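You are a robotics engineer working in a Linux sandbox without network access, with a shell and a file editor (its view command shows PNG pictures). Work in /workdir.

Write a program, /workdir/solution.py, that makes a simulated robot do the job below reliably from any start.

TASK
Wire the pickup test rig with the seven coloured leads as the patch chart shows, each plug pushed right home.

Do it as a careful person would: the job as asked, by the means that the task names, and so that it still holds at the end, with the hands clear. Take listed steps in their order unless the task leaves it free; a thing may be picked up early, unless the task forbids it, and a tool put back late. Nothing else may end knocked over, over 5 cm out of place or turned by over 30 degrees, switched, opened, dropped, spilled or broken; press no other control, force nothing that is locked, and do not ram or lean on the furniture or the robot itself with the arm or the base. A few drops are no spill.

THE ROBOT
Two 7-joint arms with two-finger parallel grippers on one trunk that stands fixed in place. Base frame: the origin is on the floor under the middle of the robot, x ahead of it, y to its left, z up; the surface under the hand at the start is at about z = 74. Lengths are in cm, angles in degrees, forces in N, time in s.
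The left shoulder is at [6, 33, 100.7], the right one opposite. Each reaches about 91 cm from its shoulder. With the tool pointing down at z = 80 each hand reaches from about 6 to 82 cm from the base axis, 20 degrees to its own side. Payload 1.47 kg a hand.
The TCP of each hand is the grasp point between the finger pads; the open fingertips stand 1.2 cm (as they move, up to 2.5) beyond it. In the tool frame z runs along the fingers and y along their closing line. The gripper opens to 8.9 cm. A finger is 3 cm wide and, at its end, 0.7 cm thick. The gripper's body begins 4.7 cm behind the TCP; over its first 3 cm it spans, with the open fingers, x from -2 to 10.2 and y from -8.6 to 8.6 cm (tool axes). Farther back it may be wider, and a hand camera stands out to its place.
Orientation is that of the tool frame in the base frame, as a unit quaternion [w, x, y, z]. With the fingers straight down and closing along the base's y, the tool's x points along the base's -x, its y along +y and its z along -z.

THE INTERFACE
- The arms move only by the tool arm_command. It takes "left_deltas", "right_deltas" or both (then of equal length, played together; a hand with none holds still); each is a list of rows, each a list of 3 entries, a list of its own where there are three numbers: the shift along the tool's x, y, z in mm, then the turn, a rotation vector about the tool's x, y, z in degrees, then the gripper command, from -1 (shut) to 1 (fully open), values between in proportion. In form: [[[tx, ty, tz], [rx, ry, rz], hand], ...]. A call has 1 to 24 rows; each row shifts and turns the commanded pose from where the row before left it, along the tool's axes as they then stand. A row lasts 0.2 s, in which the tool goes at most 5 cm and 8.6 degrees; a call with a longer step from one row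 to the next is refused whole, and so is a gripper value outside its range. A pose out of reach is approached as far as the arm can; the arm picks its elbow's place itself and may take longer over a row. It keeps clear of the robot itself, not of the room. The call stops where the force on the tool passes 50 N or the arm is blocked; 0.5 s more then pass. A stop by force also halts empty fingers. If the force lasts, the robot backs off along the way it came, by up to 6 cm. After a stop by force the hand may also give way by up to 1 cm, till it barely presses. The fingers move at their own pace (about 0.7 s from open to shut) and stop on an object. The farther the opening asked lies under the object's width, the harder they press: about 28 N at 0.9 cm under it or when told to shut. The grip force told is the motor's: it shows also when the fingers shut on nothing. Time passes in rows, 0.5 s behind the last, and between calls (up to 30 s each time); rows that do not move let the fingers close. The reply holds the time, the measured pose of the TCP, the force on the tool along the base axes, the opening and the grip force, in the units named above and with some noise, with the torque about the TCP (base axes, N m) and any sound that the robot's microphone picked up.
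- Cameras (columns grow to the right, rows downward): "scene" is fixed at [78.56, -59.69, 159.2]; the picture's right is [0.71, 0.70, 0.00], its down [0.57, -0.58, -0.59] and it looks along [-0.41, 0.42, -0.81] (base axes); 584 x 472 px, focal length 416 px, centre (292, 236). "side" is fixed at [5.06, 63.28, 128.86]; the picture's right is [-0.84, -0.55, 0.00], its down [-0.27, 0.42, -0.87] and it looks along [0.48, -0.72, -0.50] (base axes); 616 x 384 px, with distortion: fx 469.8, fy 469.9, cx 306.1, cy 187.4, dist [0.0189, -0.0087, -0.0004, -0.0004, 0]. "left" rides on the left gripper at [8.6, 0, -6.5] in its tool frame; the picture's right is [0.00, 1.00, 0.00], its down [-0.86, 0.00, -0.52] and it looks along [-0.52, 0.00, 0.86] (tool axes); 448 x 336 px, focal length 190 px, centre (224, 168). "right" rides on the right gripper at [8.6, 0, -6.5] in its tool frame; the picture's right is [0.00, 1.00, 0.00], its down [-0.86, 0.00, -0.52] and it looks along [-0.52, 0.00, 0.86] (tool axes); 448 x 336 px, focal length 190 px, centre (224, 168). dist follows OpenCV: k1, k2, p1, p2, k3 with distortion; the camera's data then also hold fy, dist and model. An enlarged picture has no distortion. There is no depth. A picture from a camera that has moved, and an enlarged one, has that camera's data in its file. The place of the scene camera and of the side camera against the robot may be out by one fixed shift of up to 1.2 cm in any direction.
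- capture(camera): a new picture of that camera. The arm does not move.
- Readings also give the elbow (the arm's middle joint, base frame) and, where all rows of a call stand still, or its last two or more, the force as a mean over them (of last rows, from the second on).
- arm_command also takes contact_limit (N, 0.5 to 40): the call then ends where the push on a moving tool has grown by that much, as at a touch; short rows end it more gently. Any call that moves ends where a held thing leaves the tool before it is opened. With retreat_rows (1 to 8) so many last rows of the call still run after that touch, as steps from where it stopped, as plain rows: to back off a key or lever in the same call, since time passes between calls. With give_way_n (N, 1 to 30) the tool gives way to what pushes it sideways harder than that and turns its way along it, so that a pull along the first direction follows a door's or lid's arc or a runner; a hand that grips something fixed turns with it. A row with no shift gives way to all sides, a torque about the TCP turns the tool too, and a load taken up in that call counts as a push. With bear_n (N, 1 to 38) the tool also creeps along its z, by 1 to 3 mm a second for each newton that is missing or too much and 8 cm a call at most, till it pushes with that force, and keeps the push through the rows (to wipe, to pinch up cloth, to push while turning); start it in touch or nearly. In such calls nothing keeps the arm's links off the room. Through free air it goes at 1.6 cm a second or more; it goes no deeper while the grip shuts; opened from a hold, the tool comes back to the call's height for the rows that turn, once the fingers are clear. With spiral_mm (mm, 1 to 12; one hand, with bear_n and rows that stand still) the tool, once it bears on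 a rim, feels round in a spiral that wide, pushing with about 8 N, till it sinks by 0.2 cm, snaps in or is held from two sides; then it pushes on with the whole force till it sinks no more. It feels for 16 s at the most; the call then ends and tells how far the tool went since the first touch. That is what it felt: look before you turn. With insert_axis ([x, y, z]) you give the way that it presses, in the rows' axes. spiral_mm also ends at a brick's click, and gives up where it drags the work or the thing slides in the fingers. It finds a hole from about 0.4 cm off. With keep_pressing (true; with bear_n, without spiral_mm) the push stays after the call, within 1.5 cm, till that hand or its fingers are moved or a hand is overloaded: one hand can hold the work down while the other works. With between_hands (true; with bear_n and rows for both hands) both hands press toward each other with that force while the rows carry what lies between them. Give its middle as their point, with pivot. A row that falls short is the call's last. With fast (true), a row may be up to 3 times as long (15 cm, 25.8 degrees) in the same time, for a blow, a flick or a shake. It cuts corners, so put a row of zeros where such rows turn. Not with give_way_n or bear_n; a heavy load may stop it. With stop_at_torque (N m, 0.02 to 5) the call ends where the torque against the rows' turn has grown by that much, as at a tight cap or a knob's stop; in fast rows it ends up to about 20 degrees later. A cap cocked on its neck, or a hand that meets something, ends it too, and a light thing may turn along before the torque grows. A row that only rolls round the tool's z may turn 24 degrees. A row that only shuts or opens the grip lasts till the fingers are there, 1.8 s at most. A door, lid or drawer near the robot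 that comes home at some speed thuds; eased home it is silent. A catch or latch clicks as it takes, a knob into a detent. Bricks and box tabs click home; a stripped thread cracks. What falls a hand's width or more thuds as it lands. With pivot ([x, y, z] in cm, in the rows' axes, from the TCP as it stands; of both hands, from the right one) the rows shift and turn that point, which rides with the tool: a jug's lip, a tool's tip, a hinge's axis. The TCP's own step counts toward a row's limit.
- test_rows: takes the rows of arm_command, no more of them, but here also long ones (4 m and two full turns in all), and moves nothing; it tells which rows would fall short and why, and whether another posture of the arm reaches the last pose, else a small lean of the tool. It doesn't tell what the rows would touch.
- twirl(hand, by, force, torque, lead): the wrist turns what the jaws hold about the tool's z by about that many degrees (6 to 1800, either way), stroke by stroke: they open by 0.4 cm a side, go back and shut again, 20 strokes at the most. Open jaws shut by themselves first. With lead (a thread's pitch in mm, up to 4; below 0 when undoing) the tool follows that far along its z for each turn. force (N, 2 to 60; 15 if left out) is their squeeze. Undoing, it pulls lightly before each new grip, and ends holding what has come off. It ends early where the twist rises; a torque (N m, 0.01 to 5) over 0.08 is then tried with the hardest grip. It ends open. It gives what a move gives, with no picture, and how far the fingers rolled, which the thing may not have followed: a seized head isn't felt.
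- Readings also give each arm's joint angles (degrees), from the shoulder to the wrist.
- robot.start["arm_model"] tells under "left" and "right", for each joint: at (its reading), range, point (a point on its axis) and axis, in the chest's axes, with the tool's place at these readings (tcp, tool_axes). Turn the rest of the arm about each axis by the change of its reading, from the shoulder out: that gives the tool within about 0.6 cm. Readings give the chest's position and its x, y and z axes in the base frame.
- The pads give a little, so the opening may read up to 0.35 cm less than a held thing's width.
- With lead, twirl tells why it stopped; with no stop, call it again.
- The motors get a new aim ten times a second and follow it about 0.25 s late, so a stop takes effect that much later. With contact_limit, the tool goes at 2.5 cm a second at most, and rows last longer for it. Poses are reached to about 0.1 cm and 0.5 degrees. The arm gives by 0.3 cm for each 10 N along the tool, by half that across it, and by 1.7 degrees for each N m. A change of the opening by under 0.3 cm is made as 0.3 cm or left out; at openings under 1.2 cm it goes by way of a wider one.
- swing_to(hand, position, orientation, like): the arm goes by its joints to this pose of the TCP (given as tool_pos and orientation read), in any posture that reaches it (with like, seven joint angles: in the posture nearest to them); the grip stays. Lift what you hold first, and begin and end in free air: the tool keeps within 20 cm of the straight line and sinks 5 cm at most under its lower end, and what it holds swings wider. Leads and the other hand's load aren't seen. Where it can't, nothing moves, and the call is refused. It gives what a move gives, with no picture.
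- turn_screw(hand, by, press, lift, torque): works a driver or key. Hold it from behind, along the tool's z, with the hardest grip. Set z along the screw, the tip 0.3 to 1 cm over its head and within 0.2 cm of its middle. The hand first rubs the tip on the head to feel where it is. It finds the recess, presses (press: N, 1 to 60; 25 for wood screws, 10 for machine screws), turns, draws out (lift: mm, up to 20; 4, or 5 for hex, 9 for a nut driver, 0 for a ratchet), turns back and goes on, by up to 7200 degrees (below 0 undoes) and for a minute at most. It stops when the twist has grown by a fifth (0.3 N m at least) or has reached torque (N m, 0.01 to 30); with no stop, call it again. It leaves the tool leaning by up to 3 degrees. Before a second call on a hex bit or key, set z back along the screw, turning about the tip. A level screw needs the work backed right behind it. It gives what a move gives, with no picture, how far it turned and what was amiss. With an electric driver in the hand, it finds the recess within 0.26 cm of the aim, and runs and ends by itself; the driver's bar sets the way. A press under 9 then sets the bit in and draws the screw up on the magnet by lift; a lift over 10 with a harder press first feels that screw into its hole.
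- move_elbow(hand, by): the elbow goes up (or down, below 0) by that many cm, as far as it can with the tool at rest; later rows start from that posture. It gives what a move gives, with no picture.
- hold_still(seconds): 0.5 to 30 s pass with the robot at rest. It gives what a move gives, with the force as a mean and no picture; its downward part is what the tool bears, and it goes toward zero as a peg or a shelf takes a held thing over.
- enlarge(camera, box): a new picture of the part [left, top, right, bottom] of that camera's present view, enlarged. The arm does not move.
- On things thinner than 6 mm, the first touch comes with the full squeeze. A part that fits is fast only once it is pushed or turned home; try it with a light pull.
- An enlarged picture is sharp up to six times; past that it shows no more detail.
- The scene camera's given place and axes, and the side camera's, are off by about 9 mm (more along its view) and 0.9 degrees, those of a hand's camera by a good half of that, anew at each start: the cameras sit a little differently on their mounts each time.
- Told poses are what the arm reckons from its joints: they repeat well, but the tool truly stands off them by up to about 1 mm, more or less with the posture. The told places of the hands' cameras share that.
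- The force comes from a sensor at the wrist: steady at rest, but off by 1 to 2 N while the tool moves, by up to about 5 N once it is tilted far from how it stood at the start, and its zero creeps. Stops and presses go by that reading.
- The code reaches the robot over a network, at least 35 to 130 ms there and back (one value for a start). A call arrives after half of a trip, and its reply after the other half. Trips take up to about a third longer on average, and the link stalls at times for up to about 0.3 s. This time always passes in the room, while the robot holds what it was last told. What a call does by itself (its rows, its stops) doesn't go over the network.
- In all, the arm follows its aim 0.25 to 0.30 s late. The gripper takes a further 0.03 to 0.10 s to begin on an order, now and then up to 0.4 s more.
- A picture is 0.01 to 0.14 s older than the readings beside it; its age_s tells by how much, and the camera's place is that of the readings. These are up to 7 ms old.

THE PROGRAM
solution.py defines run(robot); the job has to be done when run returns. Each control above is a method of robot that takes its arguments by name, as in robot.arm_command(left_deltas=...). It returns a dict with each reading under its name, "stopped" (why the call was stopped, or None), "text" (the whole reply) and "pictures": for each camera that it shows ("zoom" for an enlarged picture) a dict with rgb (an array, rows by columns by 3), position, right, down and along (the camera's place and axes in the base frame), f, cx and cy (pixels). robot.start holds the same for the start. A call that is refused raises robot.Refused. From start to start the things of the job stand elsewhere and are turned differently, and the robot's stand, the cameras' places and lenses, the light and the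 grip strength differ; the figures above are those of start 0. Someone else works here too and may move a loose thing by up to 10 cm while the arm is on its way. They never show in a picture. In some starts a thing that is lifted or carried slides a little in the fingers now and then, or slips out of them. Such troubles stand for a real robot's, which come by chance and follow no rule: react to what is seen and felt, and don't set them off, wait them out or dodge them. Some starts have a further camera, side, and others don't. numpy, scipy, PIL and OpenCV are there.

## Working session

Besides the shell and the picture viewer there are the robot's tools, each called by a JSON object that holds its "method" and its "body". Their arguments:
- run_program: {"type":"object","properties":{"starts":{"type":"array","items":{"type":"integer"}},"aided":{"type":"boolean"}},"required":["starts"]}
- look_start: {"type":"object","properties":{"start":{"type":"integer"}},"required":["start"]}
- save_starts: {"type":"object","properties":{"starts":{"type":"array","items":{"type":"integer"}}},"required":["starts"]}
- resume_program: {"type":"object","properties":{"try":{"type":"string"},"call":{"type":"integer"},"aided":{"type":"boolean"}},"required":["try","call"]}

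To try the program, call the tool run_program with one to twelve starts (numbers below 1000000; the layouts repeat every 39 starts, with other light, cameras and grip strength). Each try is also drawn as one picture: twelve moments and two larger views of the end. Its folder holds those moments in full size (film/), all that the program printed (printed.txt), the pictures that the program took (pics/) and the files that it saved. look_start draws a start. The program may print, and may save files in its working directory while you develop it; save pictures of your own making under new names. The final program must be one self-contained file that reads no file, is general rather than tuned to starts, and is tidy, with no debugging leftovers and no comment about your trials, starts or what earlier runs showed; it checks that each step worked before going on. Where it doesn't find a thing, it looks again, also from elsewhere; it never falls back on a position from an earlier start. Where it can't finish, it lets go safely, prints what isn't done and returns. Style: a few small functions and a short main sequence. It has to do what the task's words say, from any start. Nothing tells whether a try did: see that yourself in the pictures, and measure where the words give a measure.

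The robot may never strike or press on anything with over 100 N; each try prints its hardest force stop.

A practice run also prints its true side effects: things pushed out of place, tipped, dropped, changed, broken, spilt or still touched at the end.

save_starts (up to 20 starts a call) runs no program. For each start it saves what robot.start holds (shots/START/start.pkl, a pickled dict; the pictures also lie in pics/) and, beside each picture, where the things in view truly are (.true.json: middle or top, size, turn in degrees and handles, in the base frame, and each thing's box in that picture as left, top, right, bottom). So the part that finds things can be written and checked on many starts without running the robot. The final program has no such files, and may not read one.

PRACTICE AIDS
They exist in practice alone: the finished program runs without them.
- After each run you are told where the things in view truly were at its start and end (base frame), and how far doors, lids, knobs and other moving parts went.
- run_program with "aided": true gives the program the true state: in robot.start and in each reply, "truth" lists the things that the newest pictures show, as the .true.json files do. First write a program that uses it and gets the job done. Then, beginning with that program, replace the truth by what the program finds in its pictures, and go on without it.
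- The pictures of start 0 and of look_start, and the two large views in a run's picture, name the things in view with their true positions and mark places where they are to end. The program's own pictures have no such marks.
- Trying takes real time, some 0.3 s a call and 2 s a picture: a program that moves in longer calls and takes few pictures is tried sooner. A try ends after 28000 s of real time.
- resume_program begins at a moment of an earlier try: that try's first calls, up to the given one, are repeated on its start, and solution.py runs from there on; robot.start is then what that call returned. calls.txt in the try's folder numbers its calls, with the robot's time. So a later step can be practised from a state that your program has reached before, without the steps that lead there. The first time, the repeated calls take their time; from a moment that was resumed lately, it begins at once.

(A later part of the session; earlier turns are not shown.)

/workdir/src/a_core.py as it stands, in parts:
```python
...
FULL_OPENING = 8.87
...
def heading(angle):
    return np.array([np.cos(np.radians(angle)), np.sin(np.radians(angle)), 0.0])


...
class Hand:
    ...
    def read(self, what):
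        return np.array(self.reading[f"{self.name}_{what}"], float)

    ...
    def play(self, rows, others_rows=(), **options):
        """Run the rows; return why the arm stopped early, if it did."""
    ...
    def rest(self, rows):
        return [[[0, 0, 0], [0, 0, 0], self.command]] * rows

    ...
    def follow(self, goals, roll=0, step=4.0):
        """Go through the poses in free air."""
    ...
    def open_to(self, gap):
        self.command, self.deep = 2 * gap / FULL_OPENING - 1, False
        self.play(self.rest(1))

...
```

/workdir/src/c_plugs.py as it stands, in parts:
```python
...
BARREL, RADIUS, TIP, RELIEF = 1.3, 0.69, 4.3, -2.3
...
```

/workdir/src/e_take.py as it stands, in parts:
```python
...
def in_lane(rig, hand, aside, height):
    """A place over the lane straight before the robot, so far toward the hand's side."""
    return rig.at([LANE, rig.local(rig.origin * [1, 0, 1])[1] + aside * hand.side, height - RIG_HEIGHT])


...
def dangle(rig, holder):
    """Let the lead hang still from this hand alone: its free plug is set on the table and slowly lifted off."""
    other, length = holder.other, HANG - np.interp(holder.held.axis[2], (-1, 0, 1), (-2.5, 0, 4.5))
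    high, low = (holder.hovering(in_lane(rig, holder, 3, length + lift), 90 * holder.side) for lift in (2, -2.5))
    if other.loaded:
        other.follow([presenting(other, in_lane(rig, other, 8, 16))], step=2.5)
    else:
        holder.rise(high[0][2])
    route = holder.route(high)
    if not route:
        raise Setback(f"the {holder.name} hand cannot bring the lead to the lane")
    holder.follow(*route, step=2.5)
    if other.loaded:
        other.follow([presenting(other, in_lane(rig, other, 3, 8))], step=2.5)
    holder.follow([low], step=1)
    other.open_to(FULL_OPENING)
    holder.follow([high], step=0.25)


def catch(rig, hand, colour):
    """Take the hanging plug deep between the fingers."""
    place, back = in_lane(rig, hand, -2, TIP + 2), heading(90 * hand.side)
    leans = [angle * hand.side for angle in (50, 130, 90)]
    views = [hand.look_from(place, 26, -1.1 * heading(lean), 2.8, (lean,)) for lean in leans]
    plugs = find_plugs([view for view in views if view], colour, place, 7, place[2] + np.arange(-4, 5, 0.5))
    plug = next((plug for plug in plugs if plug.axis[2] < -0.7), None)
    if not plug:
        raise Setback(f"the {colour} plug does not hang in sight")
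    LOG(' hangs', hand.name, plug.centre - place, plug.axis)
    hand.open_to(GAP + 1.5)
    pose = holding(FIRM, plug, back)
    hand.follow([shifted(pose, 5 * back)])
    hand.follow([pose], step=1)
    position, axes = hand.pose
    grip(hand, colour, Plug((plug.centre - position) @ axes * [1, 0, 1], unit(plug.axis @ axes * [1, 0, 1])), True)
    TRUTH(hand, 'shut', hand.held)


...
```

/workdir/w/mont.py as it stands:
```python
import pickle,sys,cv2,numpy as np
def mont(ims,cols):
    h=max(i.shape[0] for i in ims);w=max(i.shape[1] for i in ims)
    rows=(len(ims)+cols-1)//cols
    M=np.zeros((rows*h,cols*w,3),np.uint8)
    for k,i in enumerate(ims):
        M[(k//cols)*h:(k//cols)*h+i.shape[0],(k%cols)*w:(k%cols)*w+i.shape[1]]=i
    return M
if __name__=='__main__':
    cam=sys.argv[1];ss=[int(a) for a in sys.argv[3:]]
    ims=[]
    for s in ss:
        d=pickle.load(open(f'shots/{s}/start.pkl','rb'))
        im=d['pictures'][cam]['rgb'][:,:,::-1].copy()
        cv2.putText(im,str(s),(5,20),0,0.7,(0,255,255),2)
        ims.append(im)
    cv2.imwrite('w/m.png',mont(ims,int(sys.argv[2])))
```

```bash
cd /workdir && cat src/f_plug.py src/y_debug.py src/z_main.py; cat w/build.sh w/test.sh w/ms.py w/mi.py w/off.py
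```

```text
# ---------------------------------------------------------------- plugging

# Where to feel for a socket, toward the camera and across; the camera judges the first less well.
PROBES = sorted(((0.18 * (i + j / 2), 0.15 * j) for i in range(-6, 7) for j in range(-2, 3)),
                key=lambda at: np.hypot(at[0] + 0.01, 2 * at[1]))[:20]
HOME, ALOFT = BARREL - TIP, 13                      # heights of a plug's tip over the rim


def carry(bench, left, right):
    """Move both plugs at once to these places, so that the lead stays slack between them."""
    moves = [(hand, presenting(hand, place)) for hand, place in zip(bench.hands, (left, right))]
    count = max(len(hand.rows([goal], step=2.5)) for hand, goal in moves)
    stopped = bench.left.play(*(hand.rows(waypoints(hand.pose, goal, count=count)) + hand.rest(2) for hand, goal in moves))
    if stopped or max(np.linalg.norm(hand.pose[0] - goal[0]) for hand, goal in moves) > 2:
        raise Setback(f"the hands did not get there: {stopped or 'out of reach'}")


def gather(bench):
    """Bring the two held plugs side by side, high over the lane."""
    carry(bench, *(in_lane(bench.rig, hand, 6, RIG_HEIGHT + TIP + ALOFT) for hand in bench.hands))


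def check_hold(hand, colour):
    """Look for any slide of the plug between the pads."""
    position, axes = hand.pose
    axis = axes @ hand.held.axis
    TRUTH(hand, 'check', hand.held)
    plug = holds_barrel(hand) and refit(hand, colour, Plug(position + axes @ hand.held.centre, axis), 2.6, [axis], [])
    if not holds_barrel(hand):
        raise Setback(f"the {colour} plug has slipped in the {hand.name} hand")


def sight_rim(rig, hand, socket, side):
    """The socket's mouth as this arm reckons it, from two heights on the way down."""
    expected, sights = rig.socket(socket), []
    for height in (10, 3):
        hand.follow([holding(hand.held, upright(rig, socket, height), side)], step=2)
        view = hand.look(expected, 4)
        ring = find_ring(view, expected, 0.6)
        if ring is not None:
            sights.append((ring, (view.position - ring) / (view.position - ring)[2]))
    if not sights:
        LOG('   ring unseen')
        return expected
    (ring, ray), (apart, spread) = sights[-1], np.subtract(sights[0], sights[-1])
    LOG('   ring', len(sights), (ring - expected) @ frame(UP, side), (-(apart @ spread) / (spread @ spread + 0.04)).round(2), apart @ frame(UP, side))
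    return ring - ray * (apart @ spread) / (spread @ spread + 0.04)


def feel_for_socket(hand, rim, side):
    """Dab the plug's tip about the rim until it sinks in; return whether it did."""
    notes = []
    for probe in PROBES:
        touching = holding(hand.held, Plug(rim + frame(UP, side)[:, :2] @ probe + TIP * UP, -UP), side)
        hand.follow([shifted(hand.pose, UP * max(0, touching[0][2] + 0.3 - hand.pose[0][2])), shifted(touching, 0.45 * UP)], step=1)
        hand.feel(shifted(touching, -UP), 3, step=0.12)
        notes.append(((hand.pose[0] + hand.pose[1] @ (hand.held.centre + TIP * hand.held.axis) - rim) @ frame(UP, side)).round(2).tolist())
        if touching[0][2] - hand.pose[0][2] > 0.65:
            LOG('   probes', len(notes), str(notes).replace(', ', ','))
            return True
    LOG('   probes none', str(notes).replace(', ', ','))
    return False


def push(hand, forces):
    """Push a plug down its socket, giving way sideways so that it does not bind; return whether it snapped home."""
    way, hand.sounds = dict(insert_axis=(-UP @ hand.pose[1]).tolist(), give_way_n=1.5), ""
    for force in forces:
        z = hand.pose[0][2]
        hand.play(hand.rest(10), bear_n=force, **way)
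        LOG('   push', force, round(hand.pose[0][2] - z, 2), hand.read('force'), hand.read('finger_gap'), hand.sounds)
        if "snap" in hand.sounds:
            break
    hand.play(hand.rest(8), bear_n=2, **way)
    return "snap" in hand.sounds


def press_shoulder(hand, top):
    """Pinch a plug that stands in its socket by the strain relief and push on its barrel; return whether it snapped."""
    for lift in (0.7, 1.2, 1.7):
        hand.open_to(GAP - 0.5)
        pinch = top + lift * UP - hand.pose[1] @ [1.0, 0, 2.1], hand.pose[1]
        hand.follow([shifted(hand.pose, UP * (pinch[0] - hand.pose[0])[2]), pinch], step=1)
        hand.open_to(0)
        if hand.read("finger_gap") < 1.0:
            return push(hand, (16, 22, 28))
    return False


def pull_out(rig, hand, colour, socket, side):
    """Take a plug that stands in its socket deep between the fingers, and draw it out."""
    pose = holding(FIRM, upright(rig, socket, HOME + 0.1), side)
    hand.open_to(GAP)
    hand.follow([standoff(pose, 3)], step=2)
    hand.feel(pose, 6, step=0.4)
    grip(hand, colour, FIRM, True)
    rig.seated.pop(socket, None)
    for _ in range(4):
        hand.play(hand.rows([shifted(hand.pose, 0.5 * UP)], step=0.2) + hand.rest(2))
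        LOG('   pull', hand.read('force'), hand.read('finger_gap'), hand.reading.get('heard'))
    hand.follow([shifted(hand.pose, 3 * UP)], step=0.5)
    TRUTH(hand, 'pulled', hand.held)


def sweep(rig, hand, socket, side):
    """Stir the plug's pin round the socket, to move the cords off it."""
    low = holding(hand.held, upright(rig, socket, 0.35), side)
    hand.follow([shifted(low, min(2.5, angle / 100) * heading(angle)) for angle in range(0, 600, 40)] + [shifted(low, 2 * UP)], step=1)


def lean_for(rig, hand, socket):
    """The side to which the gripper leans over a socket."""
    for side in leans(rig, socket, FIRM):
        if hand.reaches([holding(FIRM, upright(rig, socket, height), side) for height in (10, HOME - 0.3)]):
            return side
    raise Setback(f"the {hand.name} hand cannot reach socket {socket}")


def plug_in(bench, hand, colour, socket):
    """Bring the held plug over its socket, put it in, push it home and let go."""
    rig = bench.rig
    side = lean_for(rig, hand, socket)
    for _ in range(3):
        rim = sight_rim(rig, hand, socket, side)
        check_hold(hand, colour)
        if feel_for_socket(hand, rim, side):
            snapped = push(hand, (15, 19, 22))
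            tip = hand.pose[0] + hand.pose[1] @ (hand.held.centre + TIP * hand.held.axis)
            LOG('   tip', hand.name, socket, round(bearing(side)), (tip - rim) @ frame(UP, side))
            if snapped or press_shoulder(hand, np.r_[tip[:2], max(tip[2] + TIP + BARREL, rim[2] + 2 * BARREL + 0.6)]):
                rig.seated[socket] = colour
                let_go(hand)
                hand.park()
                return
            hand.look(rim + UP, 2.5)
            pull_out(rig, hand, colour, socket, side)
        SNAP(bench)
        sweep(rig, hand, socket, side)
    hand.deep = False
    raise Setback(f"the {colour} plug does not go into socket {socket}")


def connect(bench, colour, near, far):
    """Plug one lead in: the right hand's end into the far socket, then the left hand's into the near one."""
    rig = bench.rig
    if far in rig.seated and not ready(bench.left):
        side = leans(rig, far, FIRM)[0]
        bench.right.follow(*bench.right.route(holding(FIRM, upright(rig, far, 6), side)))
        pull_out(rig, bench.right, colour, far, side)
        regroup(bench, colour)
    if far not in rig.seated:
        take_both_ends(bench, colour)
        gather(bench)
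        carry(bench, rig.at([-6, SOCKETS[far][1] + 7, TIP + ALOFT]), upright(rig, far, ALOFT).centre)
        plug_in(bench, bench.right, colour, far)
    plug_in(bench, bench.left, colour, near)
    bench.busy = None


def regroup(bench, colour):
    """After a setback: hands that still have the lead keep it, the others get out of the way."""
    for hand in bench.hands:
        if hand.command == -1:
            bench.places[colour] = np.r_[hand.pose[0][:2], bench.rig.table + 1]
        if not hand.loaded:
            let_go(hand)
            hand.park()
    if all(hand.loaded for hand in bench.hands):
        for hand in bench.hands:
            hand.rise(bench.rig.origin[2] + TIP + ALOFT)
        gather(bench)

np.set_printoptions(precision=2, suppress=True, linewidth=200)
import os
LOGF = []
def LOG(*a):
    with open('log.txt', 'a') as f:
        print(*a, file=f)
def TRUTH(hand, tag, held, world=False):
    if 'truth' not in hand.reading: return
    t = hand.robot.capture(camera=hand.name).get('truth')
    t = t if isinstance(t, list) else t['things']
    P, A = hand.pose
    c, want = held if world else (P + A @ held.centre, A @ held.axis)
    for x in t:
        if 'plug' in x['name'] and np.linalg.norm(np.array(x['centre']) - c) < 3:
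            LOG('   TRUTH', tag, x['centre'], x.get('yaw'), x.get('tilt'), 'off', (np.array(x['centre']) - c - want) @ frame(want, -A[:, 2]),
                'want tilt', round(np.degrees(np.arccos(-want[2])), 1), 'bearing', round(bearing(want)), 'gap', hand.read('finger_gap'))
import pickle
def SAVE(bench, **more):
    hands = {h.name: {k: v for k, v in vars(h).items() if k not in ('robot', 'other', 'reading')} for h in (bench.left, bench.right)}
    for h in hands.values(): h['held'] = h['held'] and tuple(h['held'])
    t = bench.right.robot.hold_still(seconds=0.5)['t']
    LOG('SAVED', t)
    pickle.dump(dict(hands=hands, rig=vars(bench.rig), places=bench.places, cam=CAM, more=more), open(f'state_{t:.1f}.pkl', 'wb'))
def LOAD(robot, path):
    d = pickle.load(open(path, 'rb')); CAM.update(d['cam'])
    bench = Bench.__new__(Bench); bench.hands = bench.left, bench.right = Hand(robot, 'left'), Hand(robot, 'right')
    bench.left.other, bench.right.other = bench.right, bench.left
    for h in (bench.left, bench.right):
        vars(h).update(d['hands'][h.name]); h.held = h.held and Plug(*h.held)
    bench.rig = Rig(0, 0, 0, 0); vars(bench.rig).update(d['rig']); bench.places, bench.busy = d['places'], None
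    return bench, d['more']
CAM = {}
def SNAP(bench, cam='scene', w=120):
    robot = bench.right.robot
    c = CAM.setdefault(cam, robot.start.get('pictures', {}).get(cam))
    d = bench.rig.at([-3, -15, 10]) - c['position']
    u = np.array([c['cx'] + c['f'] * (d @ c['right']) / (d @ c['along']), c['cy'] + c['f'] * (d @ c['down']) / (d @ c['along'])])
    H, W = c['rgb'].shape[:2]; h = w * H / W
    u = np.clip(u, [w, h], [W - w, H - h])
    robot.enlarge(camera=cam, box=[u[0] - w, u[1] - h, u[0] + w, u[1] + h])

def run(robot):
    bench = Bench(robot)
    rig = find_rig(bench)
    calibrate(bench, bench.left, rig)
    rig = bench.rig = calibrate(bench, bench.right, rig)
    wiring = read_chart(bench.right, rig)
    LOG(bench.rig.origin, bench.right.tint, bench.left.tint)
    SNAP(bench)
    work(bench, wiring)

def work(bench, wiring):
    rig = bench.rig
    for colour, near, far in wiring:
        if near in rig.seated: continue
        LOG('==', colour, near, far)
        SAVE(bench, wiring=wiring)
        for attempt in range(5):
            try:
                if attempt:
                    regroup(bench, colour)
                connect(bench, colour, near, far)
                break
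            except Setback as e:
                LOG('SETBACK', e, [h.read('joint angles').round() for h in bench.hands], [h.read('finger_gap') for h in bench.hands])
                SNAP(bench)
        else:
            LOG('GIVEN UP', colour)
            return
        SNAP(bench)
    LOG('END', len(rig.seated), bench.right.reading['t'])
cd /workdir; cat src/a_core.py src/b_rig.py src/c_plugs.py src/c_chart.py src/d_hold.py src/e_work.py src/e_take.py src/f_plug.py src/y_debug.py src/z_main.py > solution.py; python3 -c "import ast;ast.parse(open('solution.py').read())"
cd /workdir; cat src/a_core.py src/b_rig.py src/c_plugs.py src/c_chart.py src/d_hold.py src/e_work.py src/e_take.py src/f_plug.py src/y_debug.py src/$1 > solution.py; python3 -c "import ast;ast.parse(open('solution.py').read())"
# montage of scene-camera snaps (and optionally others) of a run: ms.py RUN cols width slice [all]
import sys,glob,os,json
sys.path.insert(0,'/workdir/w')
from mont import *
d=sorted(glob.glob('/workdir/runs/*'))[-1] if sys.argv[1]=='-' else sorted(glob.glob(f'/workdir/runs/{sys.argv[1]}*'))[0]
cols=int(sys.argv[2]);W=int(sys.argv[3])
fs=sorted([f for f in glob.glob(d+'/pics/*.png') if '/000_' not in f],key=lambda f:int(os.path.basename(f).split('_')[0]))
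if len(sys.argv)<6:fs=[f for f in fs if json.load(open(f[:-3]+'json')).get('position',[0,0,999])[2]>140] 
n=len(fs);fs=eval('fs['+sys.argv[4]+']');ims=[]
for f in fs:
    im=cv2.imread(f);im=cv2.resize(im,(W,int(im.shape[0]*W/im.shape[1])),interpolation=cv2.INTER_AREA)
    cv2.putText(im,os.path.basename(f)[:-4],(3,14),0,0.5,(0,255,255),1);ims.append(im)
cv2.imwrite('/workdir/w/m.png',mont(ims,cols));print(d,n)
# montage of given picture numbers: mi.py RUN cols width a-b,c,...
import sys,glob,os
sys.path.insert(0,'/workdir/w')
from mont import *
d=sorted(glob.glob('/workdir/runs/*'))[-1] if sys.argv[1]=='-' else sorted(glob.glob(f'/workdir/runs/{sys.argv[1]}*'))[0]
cols=int(sys.argv[2]);W=int(sys.argv[3]);ims=[]
fs=sorted(glob.glob(d+'/pics/*.png'),key=lambda f:int(os.path.basename(f).split('_')[0]))
for r in sys.argv[4].split(','):
    a,b=(r.split('-')*2)[:2]
    for f in fs:
        if int(a)<=int(os.path.basename(f).split('_')[0])<=int(b):
            im=cv2.imread(f);im=cv2.resize(im,(W,int(im.shape[0]*W/im.shape[1])),interpolation=cv2.INTER_AREA)
            cv2.putText(im,os.path.basename(f)[:-4],(3,14),0,0.5,(0,255,255),1);ims.append(im)
cv2.imwrite('/workdir/w/m.png',mont(ims,cols));print(d,len(ims))
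# offline access to a run's pictures
import sys,glob,json,os
import numpy as np
for f in 'a_core b_rig c_plugs c_chart d_hold e_work e_take f_plug'.split(): exec(open(f'/workdir/src/{f}.py').read())
np.set_printoptions(precision=2,suppress=True,linewidth=200)
LOG=print
class Run:
    def __init__(s,name):
        s.d=sorted(glob.glob('/workdir/runs/*'))[-1] if name=='-' else sorted(glob.glob(f'/workdir/runs/{name}*'))[0]
        s.files={int(os.path.basename(f).split('_')[0]):f for f in glob.glob(s.d+'/pics/*.png') if '/000_' not in f}
        s.ids=sorted(s.files)
        v=[View(s.pic(i),np.zeros(6)) for i in s.ids[:11]]
        rig=spot_rig(v[0],77.8);s.mount={};s.tint={}
        for h,vs in(('left',v[1:6]),('right',v[6:11])):
            s.mount[h],s.rig=fit_mount(vs,rig)
            strip = grid(s.rig.at([LANE, -15, -RIG_HEIGHT]), (3, 12), 0.5)
            colours = np.vstack([View(view.picture, s.mount[h]).sample(view.rgb, strip).reshape(-1, 3) for view in vs])
            s.tint[h] = np.median(split_light(np.log(colours[colours.min(1) > 30] + 8.0))[0], 0)
    def pic(s,i):
        j=json.load(open(s.files[i][:-3]+'json'));j={k:np.array(v) if isinstance(v,list) else v for k,v in j.items()}
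        j['rgb']=cv2.imread(s.files[i])[...,::-1].copy();return j
    def view(s,i,h='right'): return View(s.pic(i),s.mount[h],s.tint[h])
```

```bash
cd /workdir && ls runs | tail -8; cat runs/035_start0/log.txt | head -40; cat runs/033_start0/log.txt | head -80; sed -n 40,140p runs/035_start0/calls.txt | cut -c1-170
```

```text
030_start0
031_start0
032_start0
033_start0
034_start0
035_start0
035_start11
035_start24
   chart [ 25.6  -17.73   3.31] 0.23 0.25
[42.95  3.52 77.85] [ 0.18  0.03 -0.21] [ 0.16  0.04 -0.21]
== red 3 A
SAVED 70.0
   found red 0.07 0.23 [41.67 15.81 74.67] [ 1.   -0.04 -0.03]
   found red 0.07 0.23 [40.9  11.83 74.66] [ 0.99 -0.11 -0.02]
   found green 0.1 0.26 [39.35 21.34 74.65] [0.92 0.39 0.02]
   found green 0.11 0.26 [38.17 24.18 74.68] [ 0.94  0.35 -0.01]
   found white 0.12 0.32 [51.23 25.19 74.79] [-0.99  0.12  0.07]
   found white 0.13 0.33 [51.8  29.34 74.8 ] [-0.99  0.13  0.08]
   found red 0.05 0.23 [40.84 11.76 74.67] [ 0.99 -0.11 -0.01]
   found red 0.05 0.23 [41.61 15.74 74.67] [ 1.   -0.04 -0.02]
 pick left -0.2 [-1.34 12.22 -3.14] [ 1.   -0.04 -0.  ] [1. 0. 0.] [-0. -0. -1.]
   refit 0.06 [ 0.03  0.   -0.15] [ 0.01  0.   -0.  ]
SETBACK the red plug does not hang in sight [array([ 29., -15.,  16., 112.,   4.,  83., 134.]), array([-10., -32.,  43., 145.,  43.,  59.,  97.])] [array(1.36), array(8.87)]
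SETBACK the red plug does not hang in sight [array([ 32., -14.,  14., 111.,   3.,  83., 134.]), array([-11., -32.,  43., 145.,  44.,  58.,  96.])] [array(1.36), array(8.87)]
SETBACK the red plug does not hang in sight [array([ 31., -14.,  14., 111.,   4.,  83., 134.]), array([-11., -32.,  44., 145.,  44.,  58.,  96.])] [array(1.36), array(8.87)]
SETBACK the red plug does not hang in sight [array([ 30., -14.,  15., 111.,   4.,  83., 134.]), array([-11., -32.,  44., 145.,  43.,  58.,  96.])] [array(1.36), array(8.87)]
SETBACK the red plug does not hang in sight [array([ 30., -14.,  15., 111.,   4.,  83., 134.]), array([-11., -32.,  44., 145.,  43.,  58.,  96.])] [array(1.36), array(8.87)]
GIVEN UP red
   found red 0.07 0.33 [41.71 15.74 74.67] [ 1.   -0.04 -0.01]
   found red 0.07 0.33 [40.91 11.76 74.69] [ 0.99 -0.11 -0.01]
   found green 0.1 0.31 [39.38 21.27 74.68] [ 0.92  0.39 -0.  ]
   found green 0.11 0.32 [38.21 24.11 74.69] [ 0.94  0.34 -0.01]
   found white 0.25 0.47 [51.22 25.1  74.84] [-0.99  0.12  0.06]
   found white 0.26 0.45 [51.82 29.25 74.84] [-0.99  0.13  0.06]
   found red 0.06 0.34 [41.68 15.74 74.6 ] [ 1.   -0.04 -0.  ]
   found red 0.07 0.35 [40.89 11.76 74.62] [ 0.99 -0.1  -0.01]
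 pick left -0.2 [-1.3  12.2  -3.14] [ 1.   -0.04 -0.  ] [1. 0. 0.] [-0. -0. -1.]
   refit 0.06 [ 0.01  0.02 -0.18] [-0. -0. -0.]
   found red 0.16 0.34 [34.06 -3.51 80.06] [ 0.04  0.09 -1.  ]
 hangs [ 0.59 -3.52 -0.25] [ 0.04  0.09 -1.  ]
   TRUTH hanging [34.1, -3.3, 79.1] -164.0 4 off [-0.09  0.09 -0.02] want tilt 5.4 bearing 67 gap 8.87
   TRUTH hanging [34.1, -3.3, 79.1] -164.0 4 off [-0.09  0.09 -0.02] want tilt 5.4 bearing 67 gap 8.87
   TRUTH hanging [34.1, -3.3, 79.1] -164.0 4 off [-0.09  0.09 -0.02] want tilt 5.4 bearing 67 gap 8.87
   TRUTH before [34.1, -3.3, 79.1] -164.0 4 off [-0.15  0.04 -0.02] want tilt 5.7 bearing 63 gap 4.15
   TRUTH shut [34.2, -3.3, 79.1] -164.0 5 off [-0.16 -0.07 -0.02] want tilt 5.7 bearing 63 gap 1.39
   found red 0.17 0.35 [33.63  2.24 80.32] [-0.05 -0.04 -1.  ]
 hangs [0.15 2.24 0.01] [-0.05 -0.04 -1.  ]
   TRUTH hanging [33.7, 2.3, 79.5] -12.0 3 off [-0.03  0.14 -0.19] want tilt 3.5 bearing -142 gap 8.87
   TRUTH hanging [33.7, 2.3, 79.5] -12.0 3 off [-0.03  0.14 -0.19] want tilt 3.5 bearing -142 gap 8.87
   TRUTH hanging [33.7, 2.3, 79.5] -12.0 3 off [-0.03  0.14 -0.19] want tilt 3.5 bearing -142 gap 8.87
   TRUTH before [33.7, 2.3, 79.5] -12.0 3 off [ 0.12  0.15 -0.14] want tilt 3.3 bearing -140 gap 4.22
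   TRUTH shut [33.6, 2.3, 79.5] -12.0 3 off [ 0.11  0.04 -0.14] want tilt 3.3 bearing -140 gap 1.39
SAVED 180.1
   TRUTH over [49.2, 3.6, 85.1] -164.0 2 off [-0.06  0.   -0.03] want tilt 0.4 bearing 164 gap 1.39
   ring [-0.14 -0.07 -0.  ] [-26.  29.  62. 125.  26.  22.  95.]
   TRUTH peck [49.2, 3.8, 80.1] -165.0 1 off [-0.05 -0.06 -0.08] want tilt 0.4 bearing 145 gap 1.39
   probes [0. 0.] [1.12]
   push 14 -0.88 [-1.6 -2.2 13.6] 1.39 
   push 17 -1.06 [ 0.4 -1.3 13.5] 1.39 snap
   TRUTH over [43.0, -6.3, 85.3] 33.0 1 off [ 0.1   0.09 -0.15] want tilt 0.4 bearing -109 gap 1.39
   ring [ 0.3  -0.01  0.  ] [-53. -35. 104. 133. 103.  20. 105.]
   TRUTH peck [42.8, -6.2, 81.0] 33.0 1 off [ 0.06  0.04 -0.15] want tilt 0.6 bearing 22 gap 1.39
   TRUTH peck [43.0, -6.2, 80.8] 33.0 1 off [ 0.11  0.08 -0.13] want tilt 0.5 bearing 108 gap 1.39
   TRUTH peck [43.0, -6.3, 80.0] 33.0 1 off [ 0.08 -0.01 -0.15] want tilt 0.5 bearing -88 gap 1.39
   probes [-0.3  -0.17] [0.29 0.36 0.22 0.26 0.47 0.22 0.22 0.39 0.2  0.42 1.29]
   push 14 -0.84 [-3.9  1.7 13.8] 1.39 
   push 17 -0.09 [-1.9  1.6 16.8] 1.39 
   push 19 -0.9 [-3.1  2.  18.8] 1.39 snap
SAVED 280.6
   found purple 0.08 0.35 [56.99 12.39 74.64] [-0.94  0.35  0.02]
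   found purple 0.08 0.36 [58.47 16.32 74.63] [-0.93  0.35  0.02]
   found blue 0.11 0.32 [ 35.07 -35.24  74.79] [ 0.84  0.55 -0.  ]
   found blue 0.14 0.39 [ 32.8  -31.74  74.81] [ 0.83  0.55 -0.07]
   found orange 0.08 0.34 [ 46.69 -53.01  74.8 ] [ 1.   -0.09 -0.04]
   found orange 0.08 0.31 [ 47.01 -48.84  74.76] [ 1.   -0.08 -0.03]
   found blue 0.1 0.36 [ 35.14 -35.19  74.68] [ 0.84  0.55 -0.  ]
   found blue 0.1 0.36 [ 32.82 -31.69  74.75] [ 0.83  0.55 -0.01]
 pick right -0.2 [ -7.82 -38.73  -3.14] [ 0.84  0.55 -0.  ] [1. 0. 0.] [-0.  0. -1.]
   refit 0.08 [-0.02 -0.   -0.15] [ 0.01  0.   -0.  ]
   found blue 0.21 0.41 [34.    3.11 79.78] [ 0.04 -0.07 -1.  ]
 hangs [ 0.53  3.11 -0.53] [ 0.04 -0.07 -1.  ]
   TRUTH hanging [34.1, 3.2, 79.0] -8.0 4 off [ 0.06  0.15 -0.22] want tilt 4.8 bearing -61 gap 8.84
   TRUTH hanging [34.1, 3.2, 79.0] -8.0 4 off [ 0.06  0.15 -0.22] want tilt 4.8 bearing -61 gap 8.84
   TRUTH hanging [34.1, 3.2, 79.0] -8.0 4 off [ 0.06  0.15 -0.22] want tilt 4.8 bearing -61 gap 8.84
   TRUTH before [34.1, 3.2, 79.0] -8.0 4 off [ 0.18  0.06 -0.23] want tilt 5.0 bearing -59 gap 4.25
   TRUTH shut [34.1, 3.2, 79.0] -8.0 4 off [ 0.18  0.08 -0.24] want tilt 4.9 bearing -58 gap 1.39
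   found blue 0.17 0.36 [33.65 -2.71 80.53] [-0.05  0.04 -1.  ]
 hangs [ 0.18 -2.71  0.22] [-0.05  0.04 -1.  ]
   TRUTH hanging [33.6, -2.5, 79.6] -178.0 3 off [-0.1   0.14 -0.06] want tilt 3.6 bearing 139 gap 8.87
   TRUTH hanging [33.6, -2.5, 79.6] -178.0 3 off [-0.1   0.14 -0.06] want tilt 3.6 bearing 139 gap 8.87
   TRUTH hanging [33.6, -2.5, 79.6] -178.0 3 off [-0.1   0.14 -0.06] want tilt 3.6 bearing 139 gap 8.87
   TRUTH before [33.6, -2.5, 79.6] -178.0 3 off [-0.16 -0.03 -0.08] want tilt 3.5 bearing 139 gap 4.22
   TRUTH shut [33.6, -2.5, 79.6] -178.0 3 off [-0.16 -0.03 -0.09] want tilt 3.5 bearing 139 gap 1.39
SAVED 428.6
   TRUTH over [49.3, -1.4, 85.2] -178.0 1 off [-0.12 -0.04 -0.08] want tilt 0.6 bearing -41 gap 1.39
   ring [-0.02 -0.04 -0.  ] [-89. -34. 105. 123.  84.  68.  60.]
   TRUTH peck [49.2, -1.2, 80.0] -178.0 1 off [-0.17  0.02 -0.02] want tilt 0.4 bearing 100 gap 1.39
   probes [0. 0.] [1.16]
   push 14 -0.89 [-1.4 -0.9 14.6] 1.39 
   push 17 -0.78 [ 0.  -1.8 13.4] 1.39 
   push 19 -0.07 [-1.5 -1.5 20.3] 1.39 
   push 21 -0.02 [-0.4 -0.6 21.5] 1.39 
   push 16 -0.21 [-0.4 -0.8 15.5] 0.54 snap
   TRUTH over [43.0, 3.6, 85.4] 37.0 1 off [ 0.09  0.05 -0.23] want tilt 0.5 bearing -74 gap 1.36
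   ring [ 0.2   0.02 -0.  ] [127. -14. -80. 155.  42. -18. 132.]
   TRUTH peck [42.9, 3.8, 81.0] 37.0 1 off [ 0.06  0.11 -0.24] want tilt 0.5 bearing -57 gap 1.36
   TRUTH peck [43.0, 3.7, 80.2] 37.0 1 off [ 0.12  0.06 -0.19] want tilt 0.5 bearing 116 gap 1.36
   probes [-0.2  0. ] [0.38 1.13]
40 57.4 s enlarge
41 57.5 s test_rows
42 60.6 s arm_command
43 60.7 s enlarge
44 61.8 s test_rows
45 64.5 s arm_command
46 64.6 s enlarge
47 68.9 s enlarge
48 70.0 s hold_still
49 70.9 s arm_command
50 74.1 s swing_to
51 75.0 s arm_command
52 75.1 s test_rows
53 77.9 s arm_command
54 78.0 s enlarge
55 78.1 s test_rows
56 81.0 s arm_command
57 81.1 s enlarge
58 81.2 s test_rows
59 84.9 s arm_command
60 85.0 s enlarge
61 90.5 s arm_command
62 90.6 s test_rows
63 90.7 s test_rows
64 90.8 s test_rows
65 90.9 s test_rows
66 94.0 s arm_command
67 94.1 s enlarge
68 94.2 s test_rows
69 97.6 s arm_command
70 97.7 s enlarge
71 97.8 s test_rows
72 100.3 s arm_command
73 100.4 s enlarge
74 102.9 s arm_command
75 105.9 s swing_to
76 106.1 s test_rows
77 107.4 s arm_command
78 111.2 s arm_command
79 112.5 s arm_command
80 112.6 s enlarge
81 113.7 s arm_command
82 115.5 s arm_command
83 117.8 s arm_command
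84 118.8 s arm_command
85 123.7 s arm_command
86 124.9 s arm_command
87 125.8 s arm_command
88 125.9 s test_rows
89 130.1 s arm_command
90 132.2 s arm_command
91 133.8 s arm_command
92 138.4 s arm_command
93 138.5 s test_rows
94 142.6 s arm_command
95 143.8 s arm_command
96 143.9 s enlarge
97 144.0 s test_rows
98 147.9 s arm_command
99 148.0 s enlarge
100 148.1 s test_rows
101 150.7 s arm_command
102 150.8 s enlarge
103 151.3 s enlarge
104 152.8 s arm_command
105 154.4 s arm_command
106 155.8 s arm_command
107 159.2 s swing_to
108 160.1 s arm_command
109 160.2 s test_rows
110 161.8 s arm_command
111 163.9 s arm_command
112 165.3 s arm_command
113 169.9 s arm_command
114 170.1 s test_rows
115 174.1 s arm_command
116 174.2 s enlarge
117 174.3 s test_rows
118 178.2 s arm_command
119 178.2 s enlarge
120 178.3 s test_rows
121 180.8 s arm_command
122 180.9 s enlarge
123 181.3 s enlarge
124 182.6 s arm_command
125 184.2 s arm_command
126 185.7 s arm_command
127 189.0 s swing_to
128 189.9 s arm_command
129 190.0 s test_rows
130 191.6 s arm_command
131 193.7 s arm_command
132 194.9 s arm_command
133 199.8 s arm_command
134 199.9 s test_rows
135 203.9 s arm_command
136 205.2 s arm_command
137 205.3 s enlarge
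138 205.4 s test_rows
139 208.8 s arm_command
140 208.9 s enlarge
```

```bash
cd /workdir && ls runs/035_start0/pics | tr '\n' ' '; python3 w/mi.py 035_start0 4 440 96-123; cat src/z_t5.py; cat runs/035_start11/log.txt | cut -c1-150| tail -9;  cat runs/035_start24/log.txt | cut -c1-150 | tail -9
```

```text
000_left.json 000_left.png 000_right.json 000_right.png 000_scene.json 000_scene.png 000_side.json 000_side.png 010_zoom.json 010_zoom.png 017_zoom.json 017_zoom.png 020_zoom.json 020_zoom.png 024_zoom.json 024_zoom.png 027_zoom.json 027_zoom.png 031_zoom.json 031_zoom.png 037_zoom.json 037_zoom.png 041_zoom.json 041_zoom.png 044_zoom.json 044_zoom.png 048_zoom.json 048_zoom.png 051_zoom.json 051_zoom.png 055_zoom.json 055_zoom.png 056_zoom.json 056_zoom.png 065_zoom.json 065_zoom.png 069_zoom.json 069_zoom.png 072_zoom.json 072_zoom.png 080_zoom.json 080_zoom.png 084_zoom.json 084_zoom.png 087_zoom.json 087_zoom.png 096_zoom.json 096_zoom.png 116_zoom.json 116_zoom.png 119_zoom.json 119_zoom.png 123_zoom.json 123_zoom.png 124_zoom.json 124_zoom.png 139_zoom.json 139_zoom.png 142_zoom.json 142_zoom.png 146_zoom.json 146_zoom.png 147_zoom.json 147_zoom.png 163_zoom.json 163_zoom.png 166_zoom.json 166_zoom.png 169_zoom.json 169_zoom.png 170_zoom.json 170_zoom.png 186_zoom.json 186_zoom.png 189_zoom.json 189_zoom.png 192_zoom.json 192_zoom.png 194_zoom.json 194_zoom.png 208_zoom.json 208_zoom.png 212_zoom.json 212_zoom.png 215_zoom.json 215_zoom.png 216_zoom.json 216_zoom.png /workdir/runs/035_start0 4
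AIDED = True
def run(robot):
    bench, _ = LOAD(robot, '/workdir/runs/032_start0/state_62.3.pkl')
    rig = bench.rig; bench.busy = bench.right
    colour, near, far = 'red', '3', 'A'
    holder = pick_up(bench, colour)
    for _ in range(2):
        dangle(rig, holder)
        catch(rig, holder.other, colour)
        holder = holder.other
    height = RIG_HEIGHT + TIP + 14
    carry(bench, *(in_lane(rig, hand, 6, height) for hand in (bench.left, bench.right)))
    carry(bench, rig.at([-6, SOCKETS[far][1] + 7, TIP + 12]), upright(rig, far, 14).centre)
    hand, side = bench.right, heading(-90)
    hand.follow([holding(FIRM, upright(rig, far, 4), side)], step=2)
    SAVE(bench)
    rim = find_ring(hand.look(rig.socket(far), 3), rig.socket(far), 0.6)
    TRUTH(hand, 'over', FIRM)
    for method in 'AB':
        for probe in [(0, 0), (0.25, 0), (-0.25, 0), (0, 0.25), (0.4, 0), (-0.4, 0), (0, -0.4), (0.55, 0), (-0.55, 0)]:
            touching = holding(FIRM, Plug(rim + frame(UP, side)[:, :2] @ probe + TIP * UP, -UP), side)
            hand.follow([shifted(hand.pose, UP * max(0, touching[0][2] + 0.5 - hand.pose[0][2])), shifted(touching, 0.6 * UP)], step=1)
            t = hand.reading['t']; axis = (-UP @ hand.pose[1]).tolist()
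            if method == 'A':
                s = hand.play(hand.rest(10), bear_n=6, give_way_n=1.5, insert_axis=axis)
            else:
                s = hand.play(hand.rest(3), bear_n=8, spiral_mm=8, insert_axis=axis)
            LOG(method, probe, s, 'dt', round(hand.reading['t'] - t, 1), (hand.pose[0] - touching[0]) @ frame(UP, side), hand.read('force'), [l[:200] for l in hand.reading['text'].split('\n') if 'spiral' in l or 'sank' in l or 'sink' in l])
        TRUTH(hand, 'after', FIRM)
    hand.follow([shifted(hand.pose, 3 * UP)])
    seat(rig, hand, colour, far, FIRM, side)
    TRUTH(hand, 'home', FIRM)
    for _ in range(5):
        s = hand.play(hand.rows([shifted(hand.pose, 0.5 * UP)], step=0.15) + hand.rest(3))
        LOG('pull', s, hand.read('force'), hand.read('finger_gap'), hand.reading.get('heard'))
        TRUTH(hand, 'pull', FIRM)
   found red 0.06 0.24 [36.   27.66 74.65] [1.   0.09 0.  ]
 pick left -0.2 [-2.22  8.88 -3.14] [1.   0.09 0.  ] [1. 0. 0.] [-0.  0. -1.]
   refit 0.07 [-0.03 -0.05 -0.13] [-0.   -0.01 -0.  ]
SETBACK the red plug does not hang in sight [array([ 12., -24.,  32., 116.,  13.,  85., 130.]), array([-10., -46.,  45., 151.,  51.,  66.,  96.])] [ar
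SETBACK the red plug does not hang in sight [array([ 12., -24.,  32., 116.,  13.,  85., 130.]), array([-10., -46.,  45., 150.,  51.,  66.,  95.])] [ar
SETBACK the red plug does not hang in sight [array([ 12., -24.,  32., 116.,  13.,  85., 130.]), array([-10., -46.,  45., 151.,  51.,  66.,  95.])] [ar
SETBACK the red plug does not hang in sight [array([ 12., -24.,  33., 116.,  13.,  85., 131.]), array([-10., -46.,  45., 151.,  51.,  66.,  96.])] [ar
SETBACK the red plug does not hang in sight [array([ 11., -24.,  33., 116.,  13.,  85., 131.]), array([-10., -46.,  45., 151.,  51.,  66.,  95.])] [ar
GIVEN UP red
   found red 0.07 0.26 [51.1   5.56 74.66] [ 0.94  0.35 -0.01]
 pick left -0.2 [-6.91  6.66 -3.14] [ 0.94  0.35 -0.  ] [1. 0. 0.] [-0.  0. -1.]
   refit 0.05 [-0.01  0.   -0.16] [ 0.01  0.   -0.  ]
SETBACK the red plug does not hang in sight [array([ 43.,   9.,  -9.,  86.,   2.,  85., 124.]), array([  3.,   2.,  23., 122.,  18.,  50., 105.])] [ar
SETBACK the red plug does not hang in sight [array([ 43.,   9.,  -8.,  86.,   1.,  85., 124.]), array([  1.,   2.,  25., 122.,  18.,  50., 105.])] [ar
SETBACK the red plug does not hang in sight [array([ 42.,   9.,  -8.,  86.,   1.,  85., 124.]), array([  3.,   2.,  23., 122.,  18.,  50., 105.])] [ar
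SETBACK the red plug does not hang in sight [array([ 42.,   9.,  -8.,  86.,   1.,  85., 124.]), array([  1.,   2.,  25., 122.,  19.,  50., 105.])] [ar
SETBACK the red plug does not hang in sight [array([ 48.,   9., -14.,  86.,   2.,  85., 124.]), array([  2.,   2.,  24., 122.,  19.,  50., 105.])] [ar
GIVEN UP red
```

View /workdir/w/m.png

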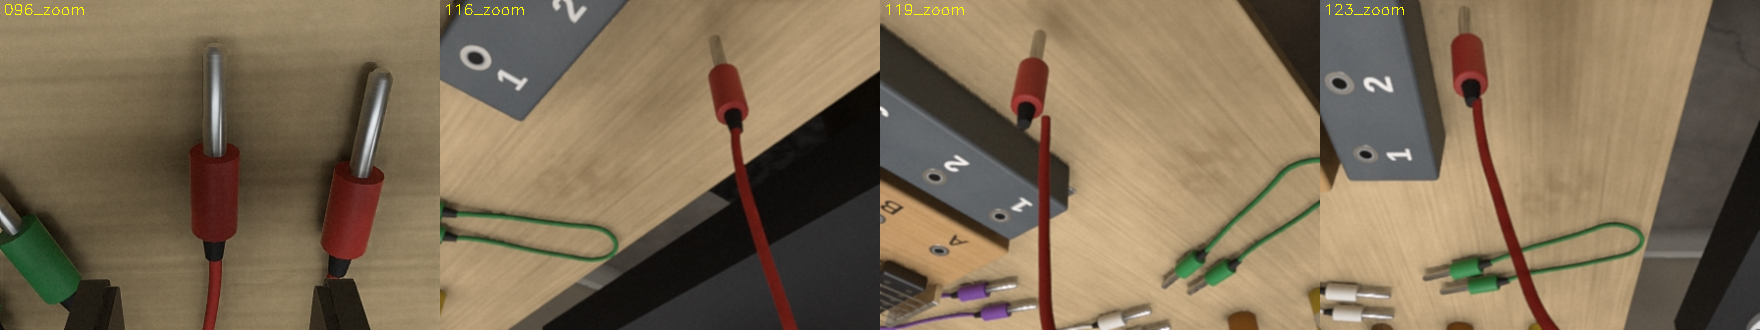

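```bash
cd /workdir && python3 - <<'E'
import re
p='src/e_take.py';s=open(p).read()
s=s.replace("place, back = in_lane(rig, hand, -2, TIP + 2), heading(90 * hand.side)","place, back = in_lane(rig, hand, 3, TIP + 2), heading(90 * hand.side)")
s=s.replace("for angle in (50, 130, 90)]","for angle in (90, 130, 50)]")
s=s.replace("""    other.open_to(FULL_OPENING)
    holder.follow([high], step=0.25)""","""    other.open_to(FULL_OPENING)
    holder.play(holder.rest(4))
    holder.follow([high], step=0.25)""")
open(p,'w').write(s)
E
sh w/build.sh
```

```text
(no output)
```

{"method": "run_program", "body": {"starts": [0,11,24], "aided": true}}

```text
start 0: the program did not end by itself; ended at 42011 s after 26832 calls; force stops 0; side effects: tr red lead a is still touched; picture: runs/036_start0/film.png
truly, at the start (base frame, cm): green patch lead middle [30.7, 19.5, 74.4]; green plug middle [39.1, 24.6, 74.7], turned -70.0 degrees; green plug middle [40.3, 21.8, 74.7], turned -67.0 degrees; red patch lead middle [32.6, 14.9, 74.3]; red plug middle [42.6, 15.8, 74.7], turned -93.0 degrees; red plug middle [41.8, 11.8, 74.7], turned -96.0 degrees; white patch lead middle [60.1, 26.1, 74.3]; white plug middle [50.8, 29.5, 74.7], turned 82.0 degrees; white plug middle [50.2, 25.4, 74.7], turned 82.0 degrees; purple patch lead middle [65.8, 11.5, 74.3]; purple plug middle [57.4, 16.9, 74.7], turned 69.0 degrees; purple plug middle [55.9, 12.9, 74.7], turned 69.0 degrees; blue patch lead middle [26.7, -38.1, 74.3]; blue plug middle [33.6, -31.0, 74.7], turned -56.0 degrees; blue plug middle [35.9, -34.5, 74.7], turned -56.0 degrees; orange patch lead middle [38.1, -50.1, 74.3]
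truly, at the end (base frame, cm): green patch lead middle [30.7, 19.6, 74.3]; green plug middle [39.2, 24.3, 74.7], turned -73.0 degrees; green plug middle [40.3, 21.7, 74.7], turned -68.0 degrees; red patch lead middle [32.6, 0.6, 93.6]; red plug middle [33.6, 5.5, 108.4], turned 6.0 degrees; red plug middle [33.9, 0.5, 77.3], turned -166.0 degrees; white patch lead middle [60.1, 26.1, 74.3]; white plug middle [50.8, 29.5, 74.7], turned 82.0 degrees; white plug middle [50.2, 25.4, 74.7], turned 82.0 degrees; purple patch lead middle [65.8, 11.5, 74.3]; purple plug middle [57.4, 16.9, 74.7], turned 69.0 degrees; purple plug middle [55.9, 12.9, 74.7], turned 69.0 degrees; blue patch lead middle [26.7, -38.1, 74.3]; blue plug middle [33.6, -31.0, 74.7], turned -56.0 degrees; blue plug middle [35.9, -34.5, 74.7], turned -56.0 degrees; orange patch lead middle [38.1, -50.1, 74.3]

start 11: the program ran to its end; ended at 29060 s after 20334 calls; force stops 0; side effects: tr red lead b is still touched; picture: runs/036_start11/film.png
truly, at the start (base frame, cm): green patch lead middle [26.6, 36.1, 74.3]; green plug middle [35.5, 40.5, 74.7], turned -76.0 degrees; green plug middle [36.5, 36.4, 74.7], turned -76.0 degrees; red patch lead middle [27.0, 29.0, 74.3]; red plug middle [36.4, 32.0, 74.7], turned -84.0 degrees; red plug middle [36.9, 27.8, 74.7], turned -84.0 degrees; white patch lead middle [57.3, 42.7, 74.3]; white plug middle [47.4, 42.7, 74.7], turned 102.0 degrees; white plug middle [48.3, 38.6, 74.7], turned 102.0 degrees; purple patch lead middle [64.6, 26.2, 74.3]; purple plug middle [56.1, 30.5, 74.7], turned 67.0 degrees; purple plug middle [54.4, 26.6, 74.7], turned 67.0 degrees; blue patch lead middle [25.8, -29.3, 74.3]; blue plug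 middle [32.3, -21.8, 74.7], turned -53.0 degrees; blue plug middle [34.9, -25.1, 74.7], turned -53.0 degrees; orange patch lead middle [32.1, -38.6, 74.3]
truly, at the end (base frame, cm): green patch lead middle [26.6, 36.1, 74.3]; green plug middle [35.5, 40.5, 74.7], turned -76.0 degrees; green plug middle [36.5, 36.4, 74.7], turned -76.0 degrees; red patch lead middle [29.5, -0.2, 93.9]; red plug middle [28.1, -0.6, 77.4], turned 174.0 degrees; red plug middle [28.8, 5.2, 108.0], turned 4.0 degrees; white patch lead middle [57.3, 42.7, 74.3]; white plug middle [47.4, 42.7, 74.7], turned 102.0 degrees; white plug middle [48.3, 38.6, 74.7], turned 102.0 degrees; purple patch lead middle [64.6, 26.2, 74.3]; purple plug middle [56.1, 30.5, 74.7], turned 67.0 degrees; purple plug middle [54.4, 26.6, 74.7], turned 67.0 degrees; blue patch lead middle [25.8, -29.3, 74.3]; blue plug middle [32.3, -21.8, 74.7], turned -53.0 degrees; blue plug middle [34.9, -25.1, 74.7], turned -53.0 degrees; orange patch lead middle [32.1, -38.6, 74.3]

start 24: the simulator could not run this start; take another
```

```bash
cd /workdir; du -sh runs/036*; head -40 runs/036_start0/log.txt | cut -c1-170; wc -l runs/036*/log.txt; df -h /workdir | tail -1
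```

```text
869M	runs/036_start0
890M	runs/036_start11
1.5G	runs/036_start24
   chart [ 25.24 -17.49   3.53] 0.28 0.26
[43.04  3.58 77.85] [ 0.18  0.03 -0.21] [ 0.16  0.05 -0.21]
== red 3 A
SAVED 69.8
   found red 0.07 0.23 [41.71 15.75 74.65] [ 1.   -0.03 -0.02]
   found red 0.07 0.23 [40.91 11.76 74.68] [ 0.99 -0.11 -0.02]
   found green 0.1 0.26 [39.36 21.28 74.67] [ 0.92  0.39 -0.  ]
   found green 0.11 0.26 [38.19 24.12 74.67] [ 0.94  0.35 -0.01]
   found white 0.11 0.33 [51.23 25.12 74.79] [-0.99  0.12  0.06]
   found white 0.12 0.32 [51.83 29.27 74.78] [-0.99  0.13  0.08]
   found red 0.06 0.24 [40.85 11.75 74.65] [ 0.99 -0.1   0.01]
   found red 0.06 0.24 [41.64 15.73 74.65] [ 1.   -0.04 -0.01]
 pick left -0.2 [-1.43 12.14 -3.14] [ 1.   -0.04 -0.  ] [1. 0. 0.] [-0. -0. -1.]
   refit 0.06 [ 0.01 -0.   -0.14] [ 0. -0. -0.]
   found red 0.12 0.14 [34.09 -3.55 80.  ] [ 0.03  0.09 -1.  ]
 hangs right [ 0.57 -0.58 -0.32] [ 0.03  0.09 -1.  ]
   TRUTH shut [34.3, -3.3, 79.1] -164.0 4 off [-0.18 -0.09 -0.08] want tilt 5.2 bearing 70 gap 1.39
   found red 0.11 0.13 [34.22 -3.39 79.88] [ 0.04  0.1  -0.99]
 hangs right [ 0.69 -0.41 -0.44] [ 0.04  0.1  -0.99]
   TRUTH shut [34.4, -3.1, 79.0] -163.0 4 off [-0.21 -0.1  -0.09] want tilt 6.0 bearing 68 gap 1.39
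   found red 0.11 0.14 [33.93 -3.39 79.77] [ 0.04  0.08 -1.  ]
 hangs right [ 0.41 -0.41 -0.55] [ 0.04  0.08 -1.  ]
   TRUTH shut [34.1, -3.2, 78.9] -162.0 4 off [-0.17 -0.03 -0.11] want tilt 5.4 bearing 60 gap 1.39
   found red 0.11 0.13 [34.17 -3.25 79.72] [ 0.05  0.11 -0.99]
 hangs right [ 0.65 -0.28 -0.6 ] [ 0.05  0.11 -0.99]
   TRUTH shut [34.3, -2.9, 78.8] -162.0 5 off [-0.23 -0.08 -0.03] want tilt 6.8 bearing 68 gap 1.39
   found red 0.12 0.14 [34.08 -3.4  79.77] [ 0.03  0.08 -1.  ]
 hangs right [ 0.56 -0.42 -0.55] [ 0.03  0.08 -1.  ]
   TRUTH shut [34.1, -3.1, 78.9] -162.0 4 off [-0.24 -0.09 -0.11] want tilt 4.8 bearing 69 gap 1.39
   found red 0.12 0.14 [34.05 -3.31 79.79] [ 0.04  0.11 -0.99]
 hangs right [ 0.53 -0.34 -0.54] [ 0.04  0.11 -0.99]
   TRUTH shut [34.2, -3.0, 78.9] -162.0 5 off [-0.22 -0.1  -0.08] want tilt 6.7 bearing 70 gap 1.39
   found red 0.11 0.14 [34.04 -3.31 79.78] [ 0.04  0.1  -0.99]
 hangs right [ 0.52 -0.33 -0.54] [ 0.04  0.1  -0.99]
   TRUTH shut [34.1, -3.1, 78.9] -162.0 4 off [-0.14 -0.07 -0.1 ] want tilt 5.8 bearing 70 gap 1.39
   found red 0.11 0.14 [34.03 -3.23 79.82] [ 0.03  0.12 -0.99]
 hangs right [ 0.5  -0.25 -0.5 ] [ 0.03  0.12 -0.99]
   TRUTH shut [34.0, -2.9, 78.9] -163.0 4 off [-0.23 -0.03 -0.05] want tilt 6.9 bearing 74 gap 1.39
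   found red 0.11 0.14 [33.97 -3.42 79.77] [ 0.04  0.11 -0.99]
 hangs right [ 0.45 -0.44 -0.55] [ 0.04  0.11 -0.99]
  3349 runs/036_start0/log.txt
  2758 runs/036_start11/log.txt
  3905 runs/036_start24/log.txt
 10012 total
/dev/vda        252G  5.7G   76G   7% /
```

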